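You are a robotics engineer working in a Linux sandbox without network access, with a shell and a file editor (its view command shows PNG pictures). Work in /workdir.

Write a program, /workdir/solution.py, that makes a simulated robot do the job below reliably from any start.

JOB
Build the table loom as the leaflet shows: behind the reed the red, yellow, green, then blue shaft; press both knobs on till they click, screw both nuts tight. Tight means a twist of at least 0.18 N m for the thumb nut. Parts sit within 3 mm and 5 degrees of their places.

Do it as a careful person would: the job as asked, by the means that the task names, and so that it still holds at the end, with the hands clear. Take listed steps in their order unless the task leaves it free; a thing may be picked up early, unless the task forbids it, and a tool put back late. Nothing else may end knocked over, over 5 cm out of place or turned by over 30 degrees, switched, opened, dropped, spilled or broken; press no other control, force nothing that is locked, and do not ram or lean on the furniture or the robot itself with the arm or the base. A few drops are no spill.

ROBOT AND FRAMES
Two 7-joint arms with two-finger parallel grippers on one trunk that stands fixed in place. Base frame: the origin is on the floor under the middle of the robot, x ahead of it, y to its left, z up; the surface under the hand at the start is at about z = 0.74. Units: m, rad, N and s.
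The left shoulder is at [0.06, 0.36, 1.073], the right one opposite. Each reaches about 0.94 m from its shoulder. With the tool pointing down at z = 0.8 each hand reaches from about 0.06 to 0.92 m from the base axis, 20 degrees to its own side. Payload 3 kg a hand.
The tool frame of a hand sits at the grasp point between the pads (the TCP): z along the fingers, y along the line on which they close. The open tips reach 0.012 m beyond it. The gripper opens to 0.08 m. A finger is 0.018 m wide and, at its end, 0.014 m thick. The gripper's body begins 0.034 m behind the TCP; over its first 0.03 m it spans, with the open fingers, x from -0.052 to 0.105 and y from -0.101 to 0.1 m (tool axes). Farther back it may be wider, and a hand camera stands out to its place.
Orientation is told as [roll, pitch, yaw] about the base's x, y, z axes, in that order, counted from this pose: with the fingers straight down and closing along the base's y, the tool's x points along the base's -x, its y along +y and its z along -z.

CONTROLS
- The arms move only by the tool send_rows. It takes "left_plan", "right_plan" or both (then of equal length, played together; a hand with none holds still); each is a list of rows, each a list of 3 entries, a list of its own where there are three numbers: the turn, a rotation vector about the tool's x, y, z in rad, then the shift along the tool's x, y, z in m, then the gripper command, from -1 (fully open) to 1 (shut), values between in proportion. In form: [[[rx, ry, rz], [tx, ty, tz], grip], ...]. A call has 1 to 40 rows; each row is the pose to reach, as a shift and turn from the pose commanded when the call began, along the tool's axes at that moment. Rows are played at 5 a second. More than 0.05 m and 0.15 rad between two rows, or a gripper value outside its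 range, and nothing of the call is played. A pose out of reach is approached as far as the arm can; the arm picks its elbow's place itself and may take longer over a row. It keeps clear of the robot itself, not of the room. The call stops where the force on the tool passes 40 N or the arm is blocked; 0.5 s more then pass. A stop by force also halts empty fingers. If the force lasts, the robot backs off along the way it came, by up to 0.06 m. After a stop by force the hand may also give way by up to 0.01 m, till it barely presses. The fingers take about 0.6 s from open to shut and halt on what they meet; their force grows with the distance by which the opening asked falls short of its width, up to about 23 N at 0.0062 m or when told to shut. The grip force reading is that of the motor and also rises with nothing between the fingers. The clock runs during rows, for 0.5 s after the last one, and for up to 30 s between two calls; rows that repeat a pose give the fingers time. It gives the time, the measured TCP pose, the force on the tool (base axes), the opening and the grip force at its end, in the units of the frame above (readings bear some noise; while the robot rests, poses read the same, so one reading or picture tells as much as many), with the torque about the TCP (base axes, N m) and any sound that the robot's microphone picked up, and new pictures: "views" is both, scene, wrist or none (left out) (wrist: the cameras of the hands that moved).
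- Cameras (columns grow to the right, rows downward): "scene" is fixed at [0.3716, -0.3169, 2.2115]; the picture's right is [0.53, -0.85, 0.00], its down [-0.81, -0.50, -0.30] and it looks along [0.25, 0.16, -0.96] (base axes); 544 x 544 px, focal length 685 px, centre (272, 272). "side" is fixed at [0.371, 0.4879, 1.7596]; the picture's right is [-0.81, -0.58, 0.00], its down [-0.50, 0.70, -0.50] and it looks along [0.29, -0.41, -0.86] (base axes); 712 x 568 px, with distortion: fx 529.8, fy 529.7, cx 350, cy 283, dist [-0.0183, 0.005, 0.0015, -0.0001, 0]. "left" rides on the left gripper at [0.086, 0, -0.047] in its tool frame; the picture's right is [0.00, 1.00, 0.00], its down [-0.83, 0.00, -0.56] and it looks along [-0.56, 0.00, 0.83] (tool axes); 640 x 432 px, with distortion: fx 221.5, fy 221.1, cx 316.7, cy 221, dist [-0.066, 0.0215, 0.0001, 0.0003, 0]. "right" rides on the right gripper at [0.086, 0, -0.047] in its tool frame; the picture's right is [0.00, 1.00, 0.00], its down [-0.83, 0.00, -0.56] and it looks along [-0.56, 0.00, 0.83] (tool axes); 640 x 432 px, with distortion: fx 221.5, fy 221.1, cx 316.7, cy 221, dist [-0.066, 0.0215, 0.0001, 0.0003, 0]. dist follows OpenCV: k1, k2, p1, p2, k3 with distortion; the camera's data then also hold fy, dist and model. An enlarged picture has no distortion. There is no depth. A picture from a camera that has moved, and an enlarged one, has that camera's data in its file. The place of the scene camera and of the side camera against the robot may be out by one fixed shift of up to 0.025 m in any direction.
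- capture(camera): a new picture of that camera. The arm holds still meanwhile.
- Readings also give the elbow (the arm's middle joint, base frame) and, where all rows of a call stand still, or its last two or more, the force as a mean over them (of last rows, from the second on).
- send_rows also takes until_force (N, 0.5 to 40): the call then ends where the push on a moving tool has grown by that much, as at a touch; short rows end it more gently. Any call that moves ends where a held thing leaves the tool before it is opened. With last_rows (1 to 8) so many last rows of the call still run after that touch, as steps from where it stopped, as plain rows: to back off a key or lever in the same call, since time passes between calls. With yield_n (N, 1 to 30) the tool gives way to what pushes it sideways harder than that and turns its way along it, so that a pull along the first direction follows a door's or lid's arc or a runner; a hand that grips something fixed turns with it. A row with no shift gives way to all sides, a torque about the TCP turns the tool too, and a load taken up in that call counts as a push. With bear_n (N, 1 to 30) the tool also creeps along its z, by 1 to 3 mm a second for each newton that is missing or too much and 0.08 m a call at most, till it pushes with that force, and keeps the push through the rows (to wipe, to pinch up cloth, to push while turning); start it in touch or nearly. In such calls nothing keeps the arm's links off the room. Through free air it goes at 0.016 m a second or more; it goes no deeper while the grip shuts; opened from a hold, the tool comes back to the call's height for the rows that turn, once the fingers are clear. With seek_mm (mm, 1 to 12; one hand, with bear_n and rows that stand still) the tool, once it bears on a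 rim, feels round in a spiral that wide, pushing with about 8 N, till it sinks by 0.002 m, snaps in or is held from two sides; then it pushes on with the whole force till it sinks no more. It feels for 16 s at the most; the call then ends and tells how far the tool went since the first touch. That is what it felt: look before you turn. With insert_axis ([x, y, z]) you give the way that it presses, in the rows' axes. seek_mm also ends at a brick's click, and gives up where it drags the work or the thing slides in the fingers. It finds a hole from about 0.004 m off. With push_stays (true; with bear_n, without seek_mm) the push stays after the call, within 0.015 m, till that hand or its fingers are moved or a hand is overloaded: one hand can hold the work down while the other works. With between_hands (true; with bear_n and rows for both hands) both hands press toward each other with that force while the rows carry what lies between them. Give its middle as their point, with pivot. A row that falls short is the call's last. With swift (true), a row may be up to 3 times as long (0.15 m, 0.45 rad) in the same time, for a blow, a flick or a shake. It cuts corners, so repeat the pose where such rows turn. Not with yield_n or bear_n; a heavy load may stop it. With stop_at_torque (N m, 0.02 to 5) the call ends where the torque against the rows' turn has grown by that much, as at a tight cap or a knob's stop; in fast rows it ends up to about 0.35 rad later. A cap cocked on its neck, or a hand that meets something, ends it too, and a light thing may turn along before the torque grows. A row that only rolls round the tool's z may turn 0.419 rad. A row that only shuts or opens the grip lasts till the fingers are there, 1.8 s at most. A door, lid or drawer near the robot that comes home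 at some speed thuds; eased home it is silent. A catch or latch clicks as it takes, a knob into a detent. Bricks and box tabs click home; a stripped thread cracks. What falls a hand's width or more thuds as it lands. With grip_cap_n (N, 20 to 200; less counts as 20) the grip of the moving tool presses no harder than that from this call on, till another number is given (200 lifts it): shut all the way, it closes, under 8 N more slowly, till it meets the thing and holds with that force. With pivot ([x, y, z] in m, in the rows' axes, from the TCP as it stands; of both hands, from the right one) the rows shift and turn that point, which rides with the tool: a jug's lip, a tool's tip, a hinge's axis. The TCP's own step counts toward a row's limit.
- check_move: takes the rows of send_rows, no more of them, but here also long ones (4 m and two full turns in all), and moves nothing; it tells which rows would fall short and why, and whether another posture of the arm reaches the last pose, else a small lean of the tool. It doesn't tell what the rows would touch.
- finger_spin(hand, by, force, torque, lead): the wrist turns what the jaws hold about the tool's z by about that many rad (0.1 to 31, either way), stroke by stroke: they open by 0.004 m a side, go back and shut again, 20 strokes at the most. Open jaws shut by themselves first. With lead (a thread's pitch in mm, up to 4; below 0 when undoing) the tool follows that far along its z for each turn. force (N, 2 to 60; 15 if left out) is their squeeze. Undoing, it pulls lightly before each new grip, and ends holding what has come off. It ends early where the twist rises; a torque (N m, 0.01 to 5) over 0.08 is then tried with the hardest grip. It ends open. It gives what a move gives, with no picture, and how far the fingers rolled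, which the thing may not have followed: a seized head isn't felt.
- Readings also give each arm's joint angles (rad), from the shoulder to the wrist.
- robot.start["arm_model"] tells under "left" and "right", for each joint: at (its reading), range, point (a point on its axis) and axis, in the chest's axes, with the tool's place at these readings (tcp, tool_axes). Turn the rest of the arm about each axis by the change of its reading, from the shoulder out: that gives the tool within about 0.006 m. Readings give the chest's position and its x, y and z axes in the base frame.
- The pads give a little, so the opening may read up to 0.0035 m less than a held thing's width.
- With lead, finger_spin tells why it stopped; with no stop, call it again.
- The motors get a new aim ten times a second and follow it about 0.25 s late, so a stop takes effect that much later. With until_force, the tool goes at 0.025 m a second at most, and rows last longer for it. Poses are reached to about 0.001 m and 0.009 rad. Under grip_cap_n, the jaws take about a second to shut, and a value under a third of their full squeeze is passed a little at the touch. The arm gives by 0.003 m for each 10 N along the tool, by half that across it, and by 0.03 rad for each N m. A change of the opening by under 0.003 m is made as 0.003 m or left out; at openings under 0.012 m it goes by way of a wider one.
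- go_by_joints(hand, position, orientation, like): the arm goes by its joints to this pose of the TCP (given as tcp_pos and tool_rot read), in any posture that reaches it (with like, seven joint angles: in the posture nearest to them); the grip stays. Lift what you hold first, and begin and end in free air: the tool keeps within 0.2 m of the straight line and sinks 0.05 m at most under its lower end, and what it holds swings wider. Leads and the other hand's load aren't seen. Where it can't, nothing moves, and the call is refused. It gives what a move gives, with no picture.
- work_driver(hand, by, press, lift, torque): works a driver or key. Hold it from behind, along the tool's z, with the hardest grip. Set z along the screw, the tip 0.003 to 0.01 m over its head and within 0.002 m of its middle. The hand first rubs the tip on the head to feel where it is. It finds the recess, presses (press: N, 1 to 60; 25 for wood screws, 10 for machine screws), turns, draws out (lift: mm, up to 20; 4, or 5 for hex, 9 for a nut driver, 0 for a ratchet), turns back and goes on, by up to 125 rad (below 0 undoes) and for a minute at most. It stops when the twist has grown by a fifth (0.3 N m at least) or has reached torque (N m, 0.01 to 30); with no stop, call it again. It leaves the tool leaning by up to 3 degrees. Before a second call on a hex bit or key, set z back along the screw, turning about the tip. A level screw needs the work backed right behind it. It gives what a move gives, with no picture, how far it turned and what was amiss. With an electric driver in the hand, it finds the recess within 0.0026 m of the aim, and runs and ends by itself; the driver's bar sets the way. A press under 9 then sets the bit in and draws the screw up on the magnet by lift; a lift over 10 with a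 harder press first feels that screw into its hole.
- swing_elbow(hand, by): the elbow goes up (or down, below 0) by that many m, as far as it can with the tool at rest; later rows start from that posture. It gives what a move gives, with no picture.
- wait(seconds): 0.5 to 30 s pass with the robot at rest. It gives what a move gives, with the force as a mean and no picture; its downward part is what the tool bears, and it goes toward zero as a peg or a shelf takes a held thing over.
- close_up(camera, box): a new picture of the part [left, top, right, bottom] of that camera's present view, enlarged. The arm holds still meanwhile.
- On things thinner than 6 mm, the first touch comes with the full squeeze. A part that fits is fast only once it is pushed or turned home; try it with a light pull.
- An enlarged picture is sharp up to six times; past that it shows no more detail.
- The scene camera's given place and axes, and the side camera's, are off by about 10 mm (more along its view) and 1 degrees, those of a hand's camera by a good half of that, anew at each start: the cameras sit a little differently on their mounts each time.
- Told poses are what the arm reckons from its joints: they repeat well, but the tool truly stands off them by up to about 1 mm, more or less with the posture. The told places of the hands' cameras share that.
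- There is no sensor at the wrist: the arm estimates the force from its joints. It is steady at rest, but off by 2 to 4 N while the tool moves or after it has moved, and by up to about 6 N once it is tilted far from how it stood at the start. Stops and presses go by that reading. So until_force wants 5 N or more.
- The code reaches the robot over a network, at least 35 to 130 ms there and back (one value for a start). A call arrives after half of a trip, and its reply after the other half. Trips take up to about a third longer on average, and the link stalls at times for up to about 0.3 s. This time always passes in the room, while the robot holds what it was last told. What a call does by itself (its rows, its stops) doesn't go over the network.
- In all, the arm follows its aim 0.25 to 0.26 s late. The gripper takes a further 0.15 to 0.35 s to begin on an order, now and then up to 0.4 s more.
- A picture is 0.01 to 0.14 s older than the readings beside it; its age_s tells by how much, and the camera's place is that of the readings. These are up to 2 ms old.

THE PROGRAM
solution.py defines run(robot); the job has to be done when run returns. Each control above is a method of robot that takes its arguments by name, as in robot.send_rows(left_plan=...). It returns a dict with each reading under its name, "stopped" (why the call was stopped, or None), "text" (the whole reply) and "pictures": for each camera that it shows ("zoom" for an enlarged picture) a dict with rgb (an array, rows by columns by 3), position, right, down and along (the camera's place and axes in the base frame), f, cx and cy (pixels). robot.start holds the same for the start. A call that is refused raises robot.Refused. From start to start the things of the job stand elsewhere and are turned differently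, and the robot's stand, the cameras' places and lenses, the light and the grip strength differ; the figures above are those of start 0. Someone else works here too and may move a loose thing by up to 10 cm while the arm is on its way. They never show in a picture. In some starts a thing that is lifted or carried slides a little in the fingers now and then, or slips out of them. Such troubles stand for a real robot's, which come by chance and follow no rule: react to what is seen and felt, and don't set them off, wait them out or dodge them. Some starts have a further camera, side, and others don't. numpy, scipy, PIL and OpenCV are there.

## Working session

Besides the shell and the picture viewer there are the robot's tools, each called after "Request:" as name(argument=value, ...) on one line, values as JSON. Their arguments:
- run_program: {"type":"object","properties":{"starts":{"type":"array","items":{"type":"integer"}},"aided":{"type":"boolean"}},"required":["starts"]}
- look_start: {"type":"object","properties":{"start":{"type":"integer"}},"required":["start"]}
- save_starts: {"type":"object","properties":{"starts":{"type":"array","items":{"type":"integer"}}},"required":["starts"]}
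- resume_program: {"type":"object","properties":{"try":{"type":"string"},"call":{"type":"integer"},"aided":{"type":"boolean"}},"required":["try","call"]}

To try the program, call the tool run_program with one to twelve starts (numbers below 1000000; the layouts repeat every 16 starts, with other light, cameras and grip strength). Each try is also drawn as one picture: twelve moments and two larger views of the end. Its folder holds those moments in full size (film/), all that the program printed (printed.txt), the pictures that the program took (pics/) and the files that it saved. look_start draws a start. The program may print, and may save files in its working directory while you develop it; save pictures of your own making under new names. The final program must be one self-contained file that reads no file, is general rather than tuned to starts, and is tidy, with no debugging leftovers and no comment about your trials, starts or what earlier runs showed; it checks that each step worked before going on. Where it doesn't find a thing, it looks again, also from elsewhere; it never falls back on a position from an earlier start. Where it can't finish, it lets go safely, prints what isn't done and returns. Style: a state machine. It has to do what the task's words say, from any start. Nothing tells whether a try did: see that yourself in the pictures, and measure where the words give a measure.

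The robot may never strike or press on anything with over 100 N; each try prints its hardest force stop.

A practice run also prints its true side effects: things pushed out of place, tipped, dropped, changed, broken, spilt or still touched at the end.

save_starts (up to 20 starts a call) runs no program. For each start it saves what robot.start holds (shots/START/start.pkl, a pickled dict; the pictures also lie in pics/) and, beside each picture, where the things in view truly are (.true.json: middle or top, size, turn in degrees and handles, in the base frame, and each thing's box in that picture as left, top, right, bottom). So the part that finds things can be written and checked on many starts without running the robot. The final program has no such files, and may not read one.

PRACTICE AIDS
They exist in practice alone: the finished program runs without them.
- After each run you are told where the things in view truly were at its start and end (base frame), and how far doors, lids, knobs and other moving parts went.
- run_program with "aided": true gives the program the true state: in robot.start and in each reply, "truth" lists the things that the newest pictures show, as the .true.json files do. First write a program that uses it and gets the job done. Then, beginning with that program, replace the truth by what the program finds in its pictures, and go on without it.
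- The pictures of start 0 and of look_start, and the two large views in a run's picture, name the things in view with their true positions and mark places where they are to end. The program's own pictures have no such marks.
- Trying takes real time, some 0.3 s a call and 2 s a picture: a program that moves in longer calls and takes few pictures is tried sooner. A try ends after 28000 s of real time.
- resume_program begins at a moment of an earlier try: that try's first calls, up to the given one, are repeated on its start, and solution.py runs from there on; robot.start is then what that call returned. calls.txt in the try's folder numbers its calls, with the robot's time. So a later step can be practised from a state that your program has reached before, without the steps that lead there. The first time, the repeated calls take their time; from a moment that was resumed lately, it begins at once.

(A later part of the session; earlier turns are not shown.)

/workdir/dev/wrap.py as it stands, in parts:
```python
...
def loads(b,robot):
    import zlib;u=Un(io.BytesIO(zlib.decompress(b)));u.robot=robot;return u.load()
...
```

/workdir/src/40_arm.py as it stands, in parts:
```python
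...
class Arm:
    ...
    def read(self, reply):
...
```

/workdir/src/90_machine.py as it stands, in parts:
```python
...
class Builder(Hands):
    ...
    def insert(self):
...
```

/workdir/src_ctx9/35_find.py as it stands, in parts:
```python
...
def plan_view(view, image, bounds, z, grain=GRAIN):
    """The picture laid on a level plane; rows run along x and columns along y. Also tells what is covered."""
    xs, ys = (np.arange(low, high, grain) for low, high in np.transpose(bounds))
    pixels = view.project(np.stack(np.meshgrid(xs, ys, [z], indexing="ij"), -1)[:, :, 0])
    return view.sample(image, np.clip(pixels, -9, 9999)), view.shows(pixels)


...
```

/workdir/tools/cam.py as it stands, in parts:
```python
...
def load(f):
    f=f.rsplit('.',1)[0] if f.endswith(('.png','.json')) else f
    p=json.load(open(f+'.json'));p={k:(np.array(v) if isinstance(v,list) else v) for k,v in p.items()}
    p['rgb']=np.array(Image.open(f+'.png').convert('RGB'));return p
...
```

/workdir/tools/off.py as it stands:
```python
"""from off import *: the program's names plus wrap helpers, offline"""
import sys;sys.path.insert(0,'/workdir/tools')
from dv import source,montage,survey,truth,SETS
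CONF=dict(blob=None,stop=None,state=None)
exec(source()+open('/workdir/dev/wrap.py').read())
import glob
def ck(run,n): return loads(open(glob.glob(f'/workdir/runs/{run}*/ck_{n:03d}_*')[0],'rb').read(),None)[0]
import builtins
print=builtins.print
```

View /workdir/tmp/a.jpg

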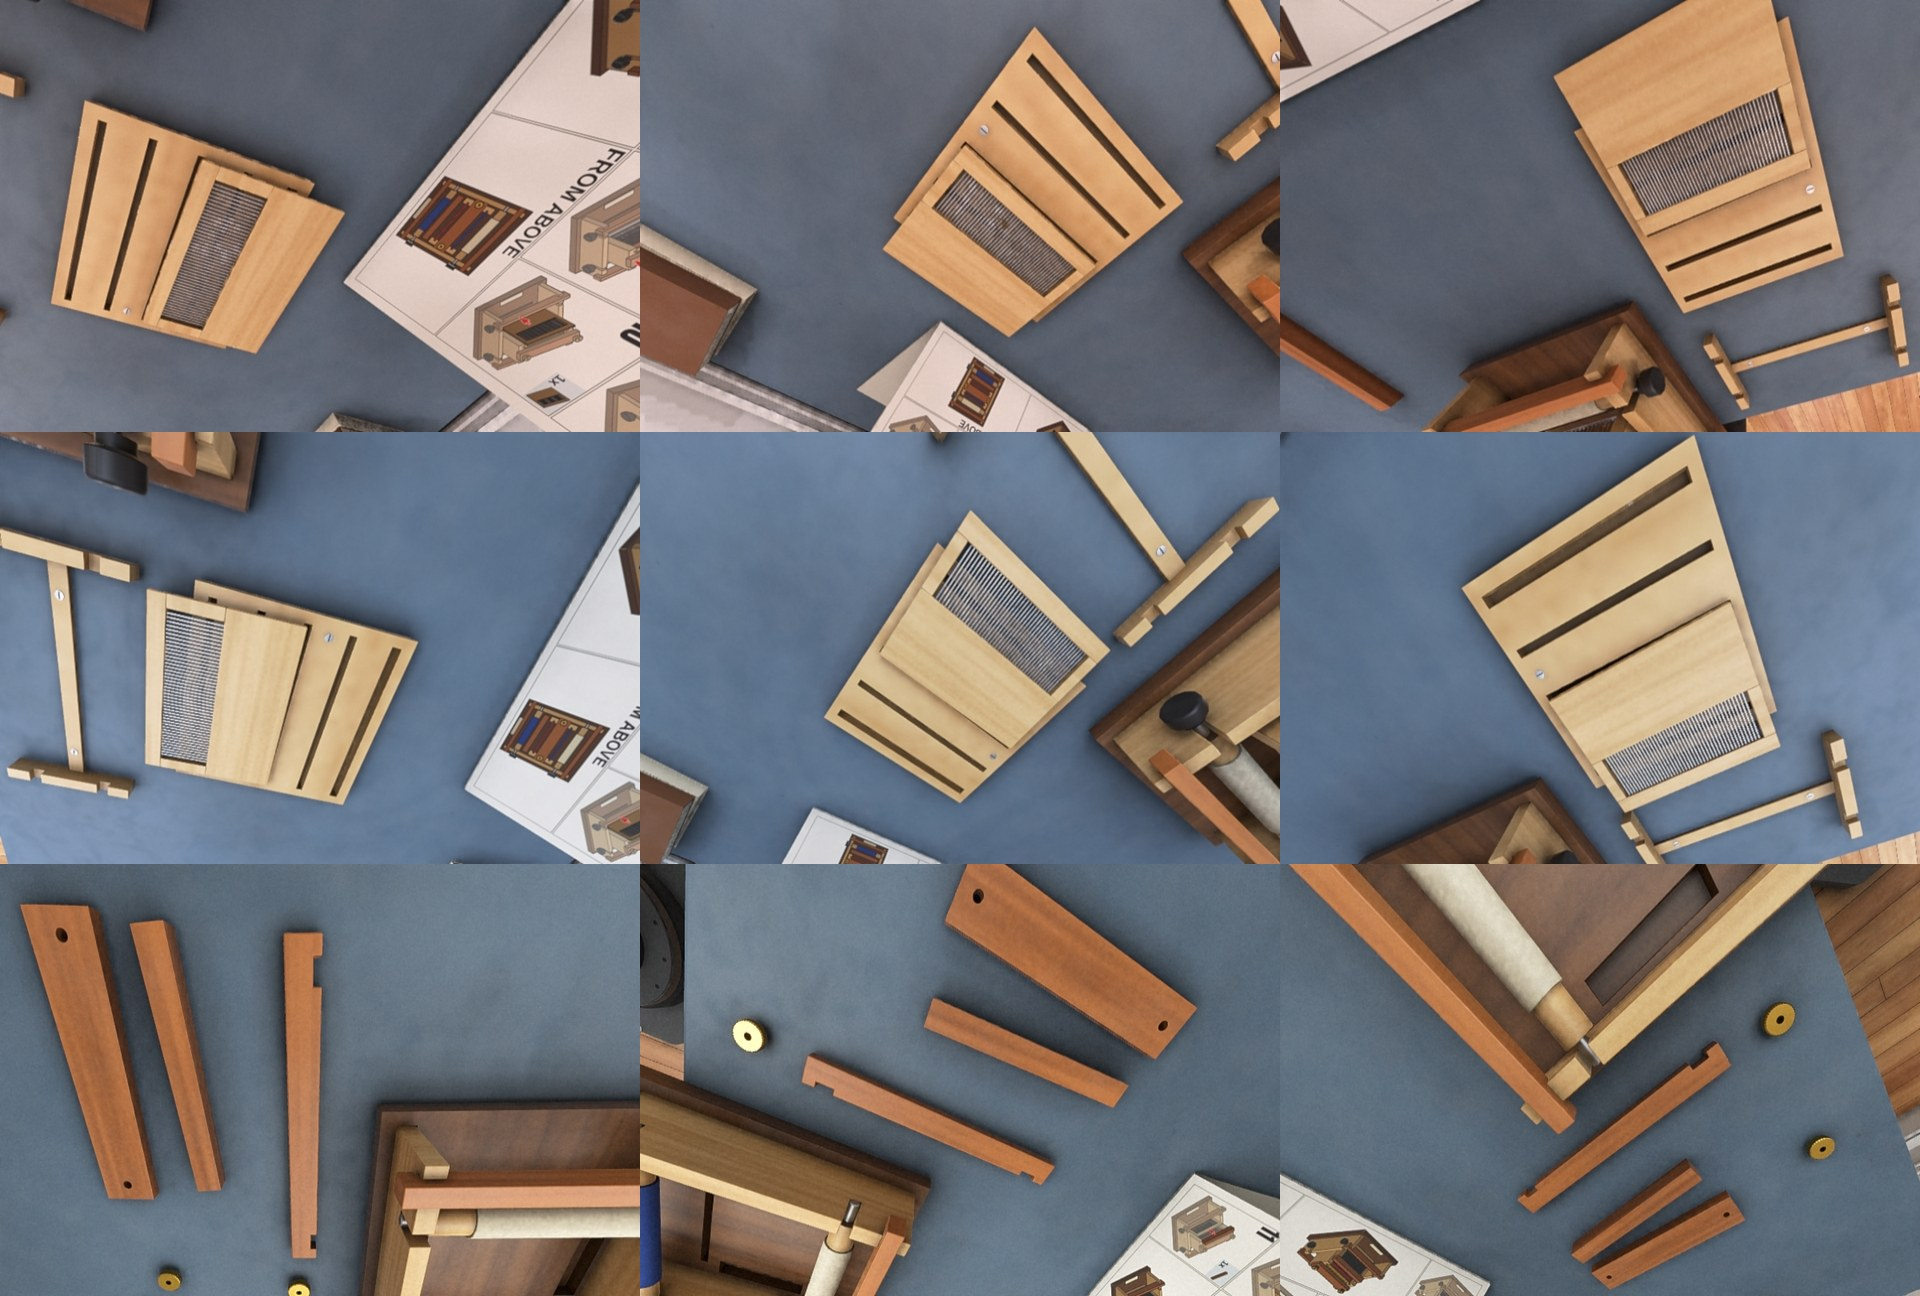

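View /workdir/tmp/b.jpg

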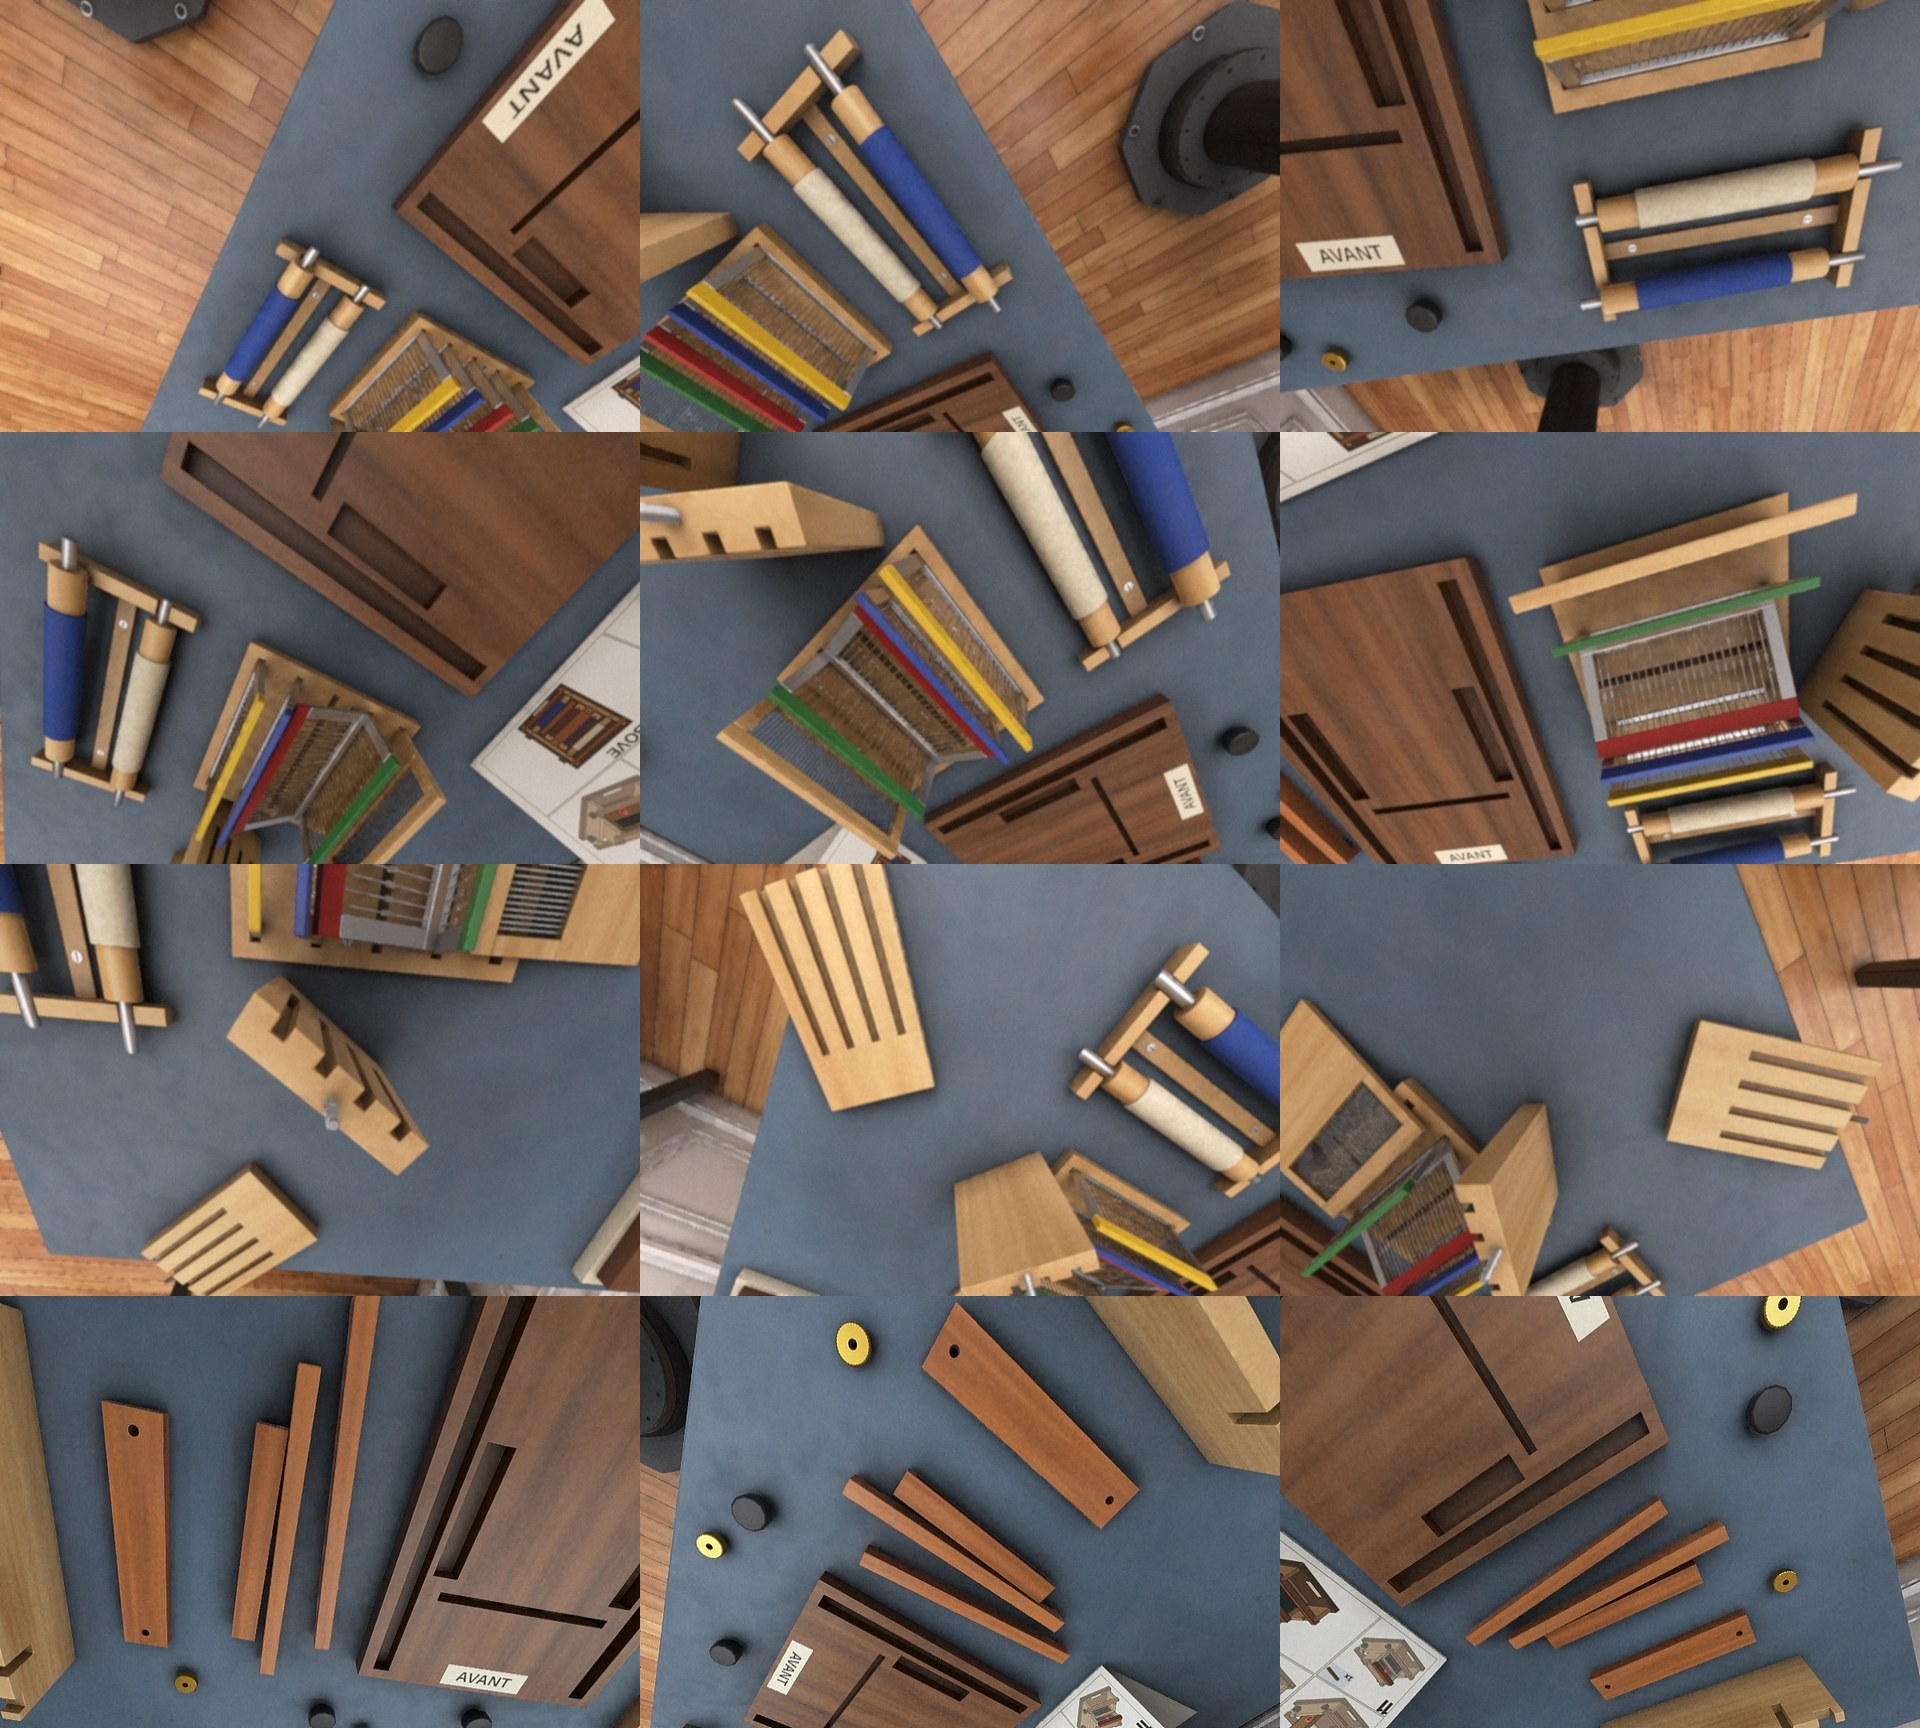

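```bash
cd /workdir; cat > dev/d2.py <<'E'
import sys;sys.path.insert(0,'/workdir/tools')
from off import *
name,idx,last,views,bench,T=loads(open(glob.glob('/workdir/runs/046_start1012/drop_1264.pkl')[0],'rb').read(),None)
print([np.round(p[:3,3],4).tolist() for s,p in bench.stands])
out=[]
for z in (0.766,0.758):
  for v in views[:2]:
    b=np.array([(0.70,-0.56),(0.97,-0.32)])
    im,_=plan_view(v,v.rgb,b,z,0.0003333)
    im=np.ascontiguousarray(im.astype(np.uint8))
    for k in range(0,27): cv2.line(im,(0,k*30),(8 if k%5 else 20,k*30),(255,0,0))
    for k in range(0,24): cv2.line(im,(k*30,0),(k*30,8 if k%5 else 20),(255,0,0))
    out.append(im)
Image.fromarray(np.vstack([np.hstack(out[:2]),np.hstack(out[2:])])).save('tmp/a.png')
E
OMP_NUM_THREADS=1 python3 dev/d2.py
```

```text
[[0.9237, -0.4382, 0.7456], [0.8393, -0.4393, 0.7449], [0.7554, -0.4396, 0.7448], [0.881, -0.4391, 0.7448], [0.7975, -0.4383, 0.7448], [0.5881, -0.4654, 0.7604], [0.6615, -0.4648, 0.7599]]
```

View /workdir/tmp/a.png

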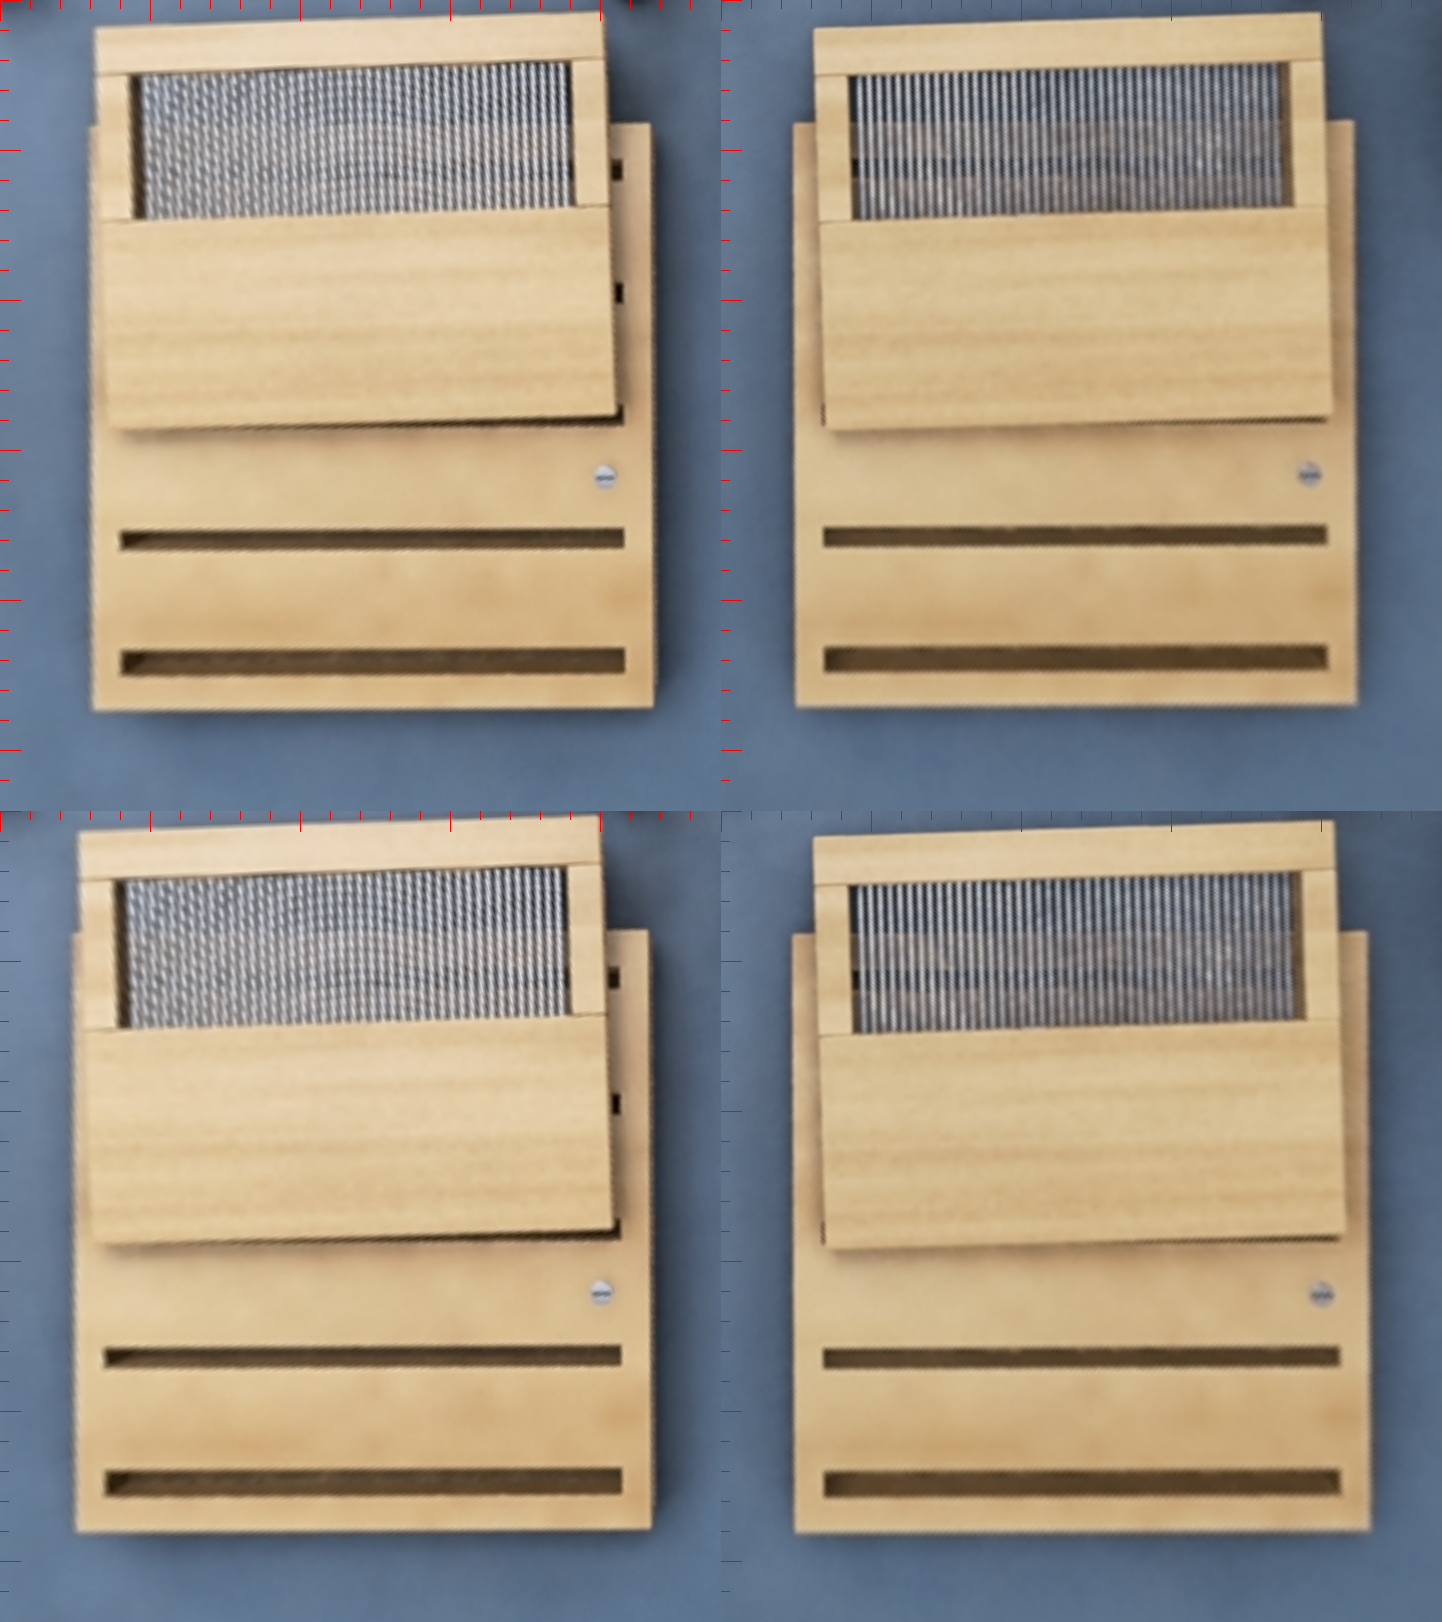

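```bash
cd /workdir; python3 - <<'E'
import json,glob
seen={}
for f in glob.glob('shots/1/pics/*.true.json'):
    for t in json.load(open(f))['things']: seen[t['name']]=t
for n,t in seen.items(): print(n,{k:v for k,v in t.items() if k not in('name','box')})
E
ls runs/046_start1010/pics | sed -n '1,6p'; grep -n "shaft r\|shaft l" runs/046_start1010/log.txt; ls runs/046_start1010/ov_*held* | tr '\n' ' '
```

```text
loom base {'centre': [0.784, -0.063, 0.753], 'size': [0.27, 0.324, 0.026], 'yaw': -92.0, 'tilt': 0, 'foot_top_z': [0.74, 0.766]}
loom side {'centre': [0.737, 0.483, 0.79], 'size': [0.016, 0.3, 0.1], 'yaw': -85.0, 'tilt': 0, 'foot_top_z': [0.74, 0.84]}
breast beam {'centre': [0.759, 0.174, 0.753], 'size': [0.268, 0.016, 0.026], 'yaw': 4.0, 'tilt': 0, 'foot_top_z': [0.74, 0.766]}
castle post {'centre': [0.867, -0.557, 0.837], 'size': [0.022, 0.106, 0.194], 'yaw': -68.0, 'tilt': 0, 'foot_top_z': [0.74, 0.934]}
cloth roller {'centre': [0.588, -0.373, 0.761], 'size': [0.031, 0.031, 0.264], 'yaw': 0.0, 'tilt': 90, 'foot_top_z': [0.743, 0.779]}
warp roller {'centre': [0.662, -0.373, 0.761], 'size': [0.031, 0.031, 0.264], 'yaw': 180.0, 'tilt': 90, 'foot_top_z': [0.743, 0.779]}
red heddle shaft {'centre': [0.84, -0.34, 0.797], 'size': [0.166, 0.006, 0.105], 'yaw': -90.0, 'tilt': 0, 'foot_top_z': [0.745, 0.85]}
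yellow heddle shaft {'centre': [0.756, -0.34, 0.797], 'size': [0.166, 0.006, 0.105], 'yaw': -90.0, 'tilt': 0, 'foot_top_z': [0.745, 0.85]}
green heddle shaft {'centre': [0.882, -0.34, 0.797], 'size': [0.166, 0.006, 0.105], 'yaw': -90.0, 'tilt': 0, 'foot_top_z': [0.745, 0.85]}
blue heddle shaft {'centre': [0.798, -0.34, 0.797], 'size': [0.166, 0.006, 0.105], 'yaw': -90.0, 'tilt': 0, 'foot_top_z': [0.745, 0.85]}
loom reed {'centre': [0.924, -0.34, 0.812], 'size': [0.17, 0.008, 0.135], 'yaw': -90.0, 'tilt': 0, 'foot_top_z': [0.745, 0.88]}
reed cap {'centre': [0.813, 0.244, 0.752], 'size': [0.19, 0.022, 0.024], 'yaw': -2.0, 'tilt': 0, 'foot_top_z': [0.74, 0.764]}
castle top {'centre': [0.83, 0.307, 0.748], 'size': [0.212, 0.044, 0.016], 'yaw': -4.0, 'tilt': 0, 'foot_top_z': [0.74, 0.756]}
000_left.json
000_left.png
000_right.json
000_right.png
000_scene.json
000_scene.png
369:[104] sight c568 t796 red shaft r
399:[112] sight c606 t845 yellow shaft r
429:[120] sight c647 t895 green shaft r
459:[128] sight c685 t942 blue shaft r
runs/046_start1010/ov_099_held.jpg runs/046_start1010/ov_110_held.jpg runs/046_start1010/ov_116_held.jpg runs/046_start1010/ov_120_held.jpg runs/046_start1010/ov_131_held.jpg runs/046_start1010/ov_140_held.jpg runs/046_start1010/ov_143_held.jpg runs/046_start1010/ov_165_held.jpg runs/046_start1010/ov_176_held.jpg runs/046_start1010/ov_180_held.jpg runs/046_start1010/ov_185_held.jpg runs/046_start1010/ov_196_held.jpg runs/046_start1010/ov_201_held.jpg runs/046_start1010/ov_204_held.jpg runs/046_start1010/ov_225_held.jpg runs/046_start1010/ov_236_held.jpg runs/046_start1010/ov_240_held.jpg runs/046_start1010/ov_243_held.jpg runs/046_start1010/ov_263_held.jpg runs/046_start1010/ov_274_held.jpg runs/046_start1010/ov_281_held.jpg runs/046_start1010/ov_284_held.jpg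 runs/046_start1010/ov_306_held.jpg runs/046_start1010/ov_338_held.jpg runs/046_start1010/ov_365_held.jpg runs/046_start1010/ov_376_held.jpg runs/046_start1010/ov_381_held.jpg runs/046_start1010/ov_384_held.jpg runs/046_start1010/ov_414_held.jpg runs/046_start1010/ov_425_held.jpg runs/046_start1010/ov_429_held.jpg runs/046_start1010/ov_432_held.jpg runs/046_start1010/ov_436_held.jpg runs/046_start1010/ov_447_held.jpg runs/046_start1010/ov_452_held.jpg runs/046_start1010/ov_455_held.jpg runs/046_start1010/ov_479_held.jpg runs/046_start1010/ov_490_held.jpg runs/046_start1010/ov_494_held.jpg runs/046_start1010/ov_497_held.jpg runs/046_start1010/ov_518_held.jpg runs/046_start1010/ov_529_held.jpg runs/046_start1010/ov_537_held.jpg runs/046_start1010/ov_541_held.jpg runs/046_start1010/ov_552_held.jpg runs/046_start1010/ov_559_held.jpg runs/046_start1010/ov_562_held.jpg runs/046_start1010/ov_582_held.jpg runs/046_start1010/ov_593_held.jpg runs/046_start1010/ov_597_held.jpg runs/046_start1010/ov_600_held.jpg runs/046_start1010/ov_623_held.jpg runs/046_start1010/ov_634_held.jpg runs/046_start1010/ov_638_held.jpg runs/046_start1010/ov_641_held.jpg runs/046_start1010/ov_661_held.jpg runs/046_start1010/ov_672_held.jpg runs/046_start1010/ov_676_held.jpg runs/046_start1010/ov_679_held.jpg runs/046_start1010/ov_699_held.jpg runs/046_start1010/ov_710_held.jpg runs/046_start1010/ov_715_held.jpg runs/046_start1010/ov_718_held.jpg runs/046_start1010/ov_741_held.jpg runs/046_start1010/ov_752_held.jpg runs/046_start1010/ov_756_held.jpg runs/046_start1010/ov_759_held.jpg runs/046_start1010/ov_776_held.jpg runs/046_start1010/ov_781_held.jpg runs/046_start1010/ov_785_held.jpg runs/046_start1010/ov_807_held.jpg runs/046_start1010/ov_845_held.jpg runs/046_start1010/ov_850_held.jpg runs/046_start1010/ov_856_held.jpg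 runs/046_start1010/ov_883_held.jpg runs/046_start1010/ov_894_held.jpg runs/046_start1010/ov_899_held.jpg runs/046_start1010/ov_928_held.jpg runs/046_start1010/ov_939_held.jpg runs/046_start1010/ov_944_held.jpg runs/046_start1010/ov_949_held.jpg runs/046_start1010/ov_960_held.jpg runs/046_start1010/ov_964_held.jpg runs/046_start1010/ov_969_held.jpg runs/046_start1010/ov_974_held.jpg runs/046_start1010/ov_977_held.jpg 
```

```bash
cd /workdir; python3 - <<'E'
from PIL import Image
ims=[Image.open('runs/046_start1010/ov_%d_held.jpg'%k) for k in (582,593,597,600)]
W=Image.new('RGB',(1280,432*4))
for k,i in enumerate(ims): W.paste(i,(0,432*k))
W.save('tmp/a.jpg',quality=90)
E
sed -n 369,400p runs/046_start1010/log.txt | cut -c1-150
```

```text
[104] sight c568 t796 red shaft r
   sight 0.86 [-0.1 -1.5 -1.4 -1.6 -0.1  1.2]
[105] take c573 t807 
   take 5.90 [ 0.4  1.   0.3 -7.1  2.1  0.1] [-2.3  1.9  0.4]
[106] carry c576 t813 
   carry 5.80
[107] aim c578 t819 
   lookout 0.23 (-20, [0.32, -0.06, 1.0])
   watch 0.91 [ 0.9  0.9 -0.  -3.6 -2.8 -2.3]
   held 0.87 [ 0.3 -0.1 -0.1  0.4 -1.5 -0.1]
   base 0.83 [-0.  -0.5  0.1 -4.7 -0.1 -1.7]
   host 0.87 [ 0.1 -0.1 -0.4 -0.   0.2 -1.9]
   host 0.88 [ 0.2 -0.3 -0.5 -3.7 -1.1 -2.4]
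   aim
   goal [-0.1 -0.  -0.5 -0.  -0.   0.7]
   watch 0.92 [ 0.7  1.3 -0.2  0.4 -1.8 -0.1]
   held 0.97 [ 0.2  0.  -0.1  0.5 -1.4 -0.2]
[108] insert c593 t832 
   over [  0.1  -0.1 116.1  -5.8   3.2   0.5]
   watch 0.89 [ 0.8  1.   0.2  1.  -1.3 -0.5]
   held 0.86 [ 0.1 -0.   0.   0.3 -0.5 -0.1]
   sink [ -0.2  -0.4 107.7  -3.1   0.8   0.7] [107.8 107.6] [ 1.5  0.3 -1.1]
   watch 0.80 [ 0.6  1.3 -0.1  0.8 -2.9  0.3]
   held 0.79 [ 0.9 -0.1  0.  -0.7 -2.9  0.9]
   sink [ 0.1  0.3 -0.7  2.4  2.1  0.7] [-0.5 -0.9] [ 2.1  1.4 -1.5]
[109] release c600 t842 
[110] check c602 t845 
   watch 0.84 [ 0.7  1.2 -0.2  0.4 -1.8  0.4]
   examine red shaft 0.68 [-1.8  0.2 -1.6 -3.4 -5.6  0.1]
[111] choose c606 t845 
[112] sight c606 t845 yellow shaft r
   sight 0.90 [ 2.5  0.2 -1.   0.2 -0.  -6.9]
```

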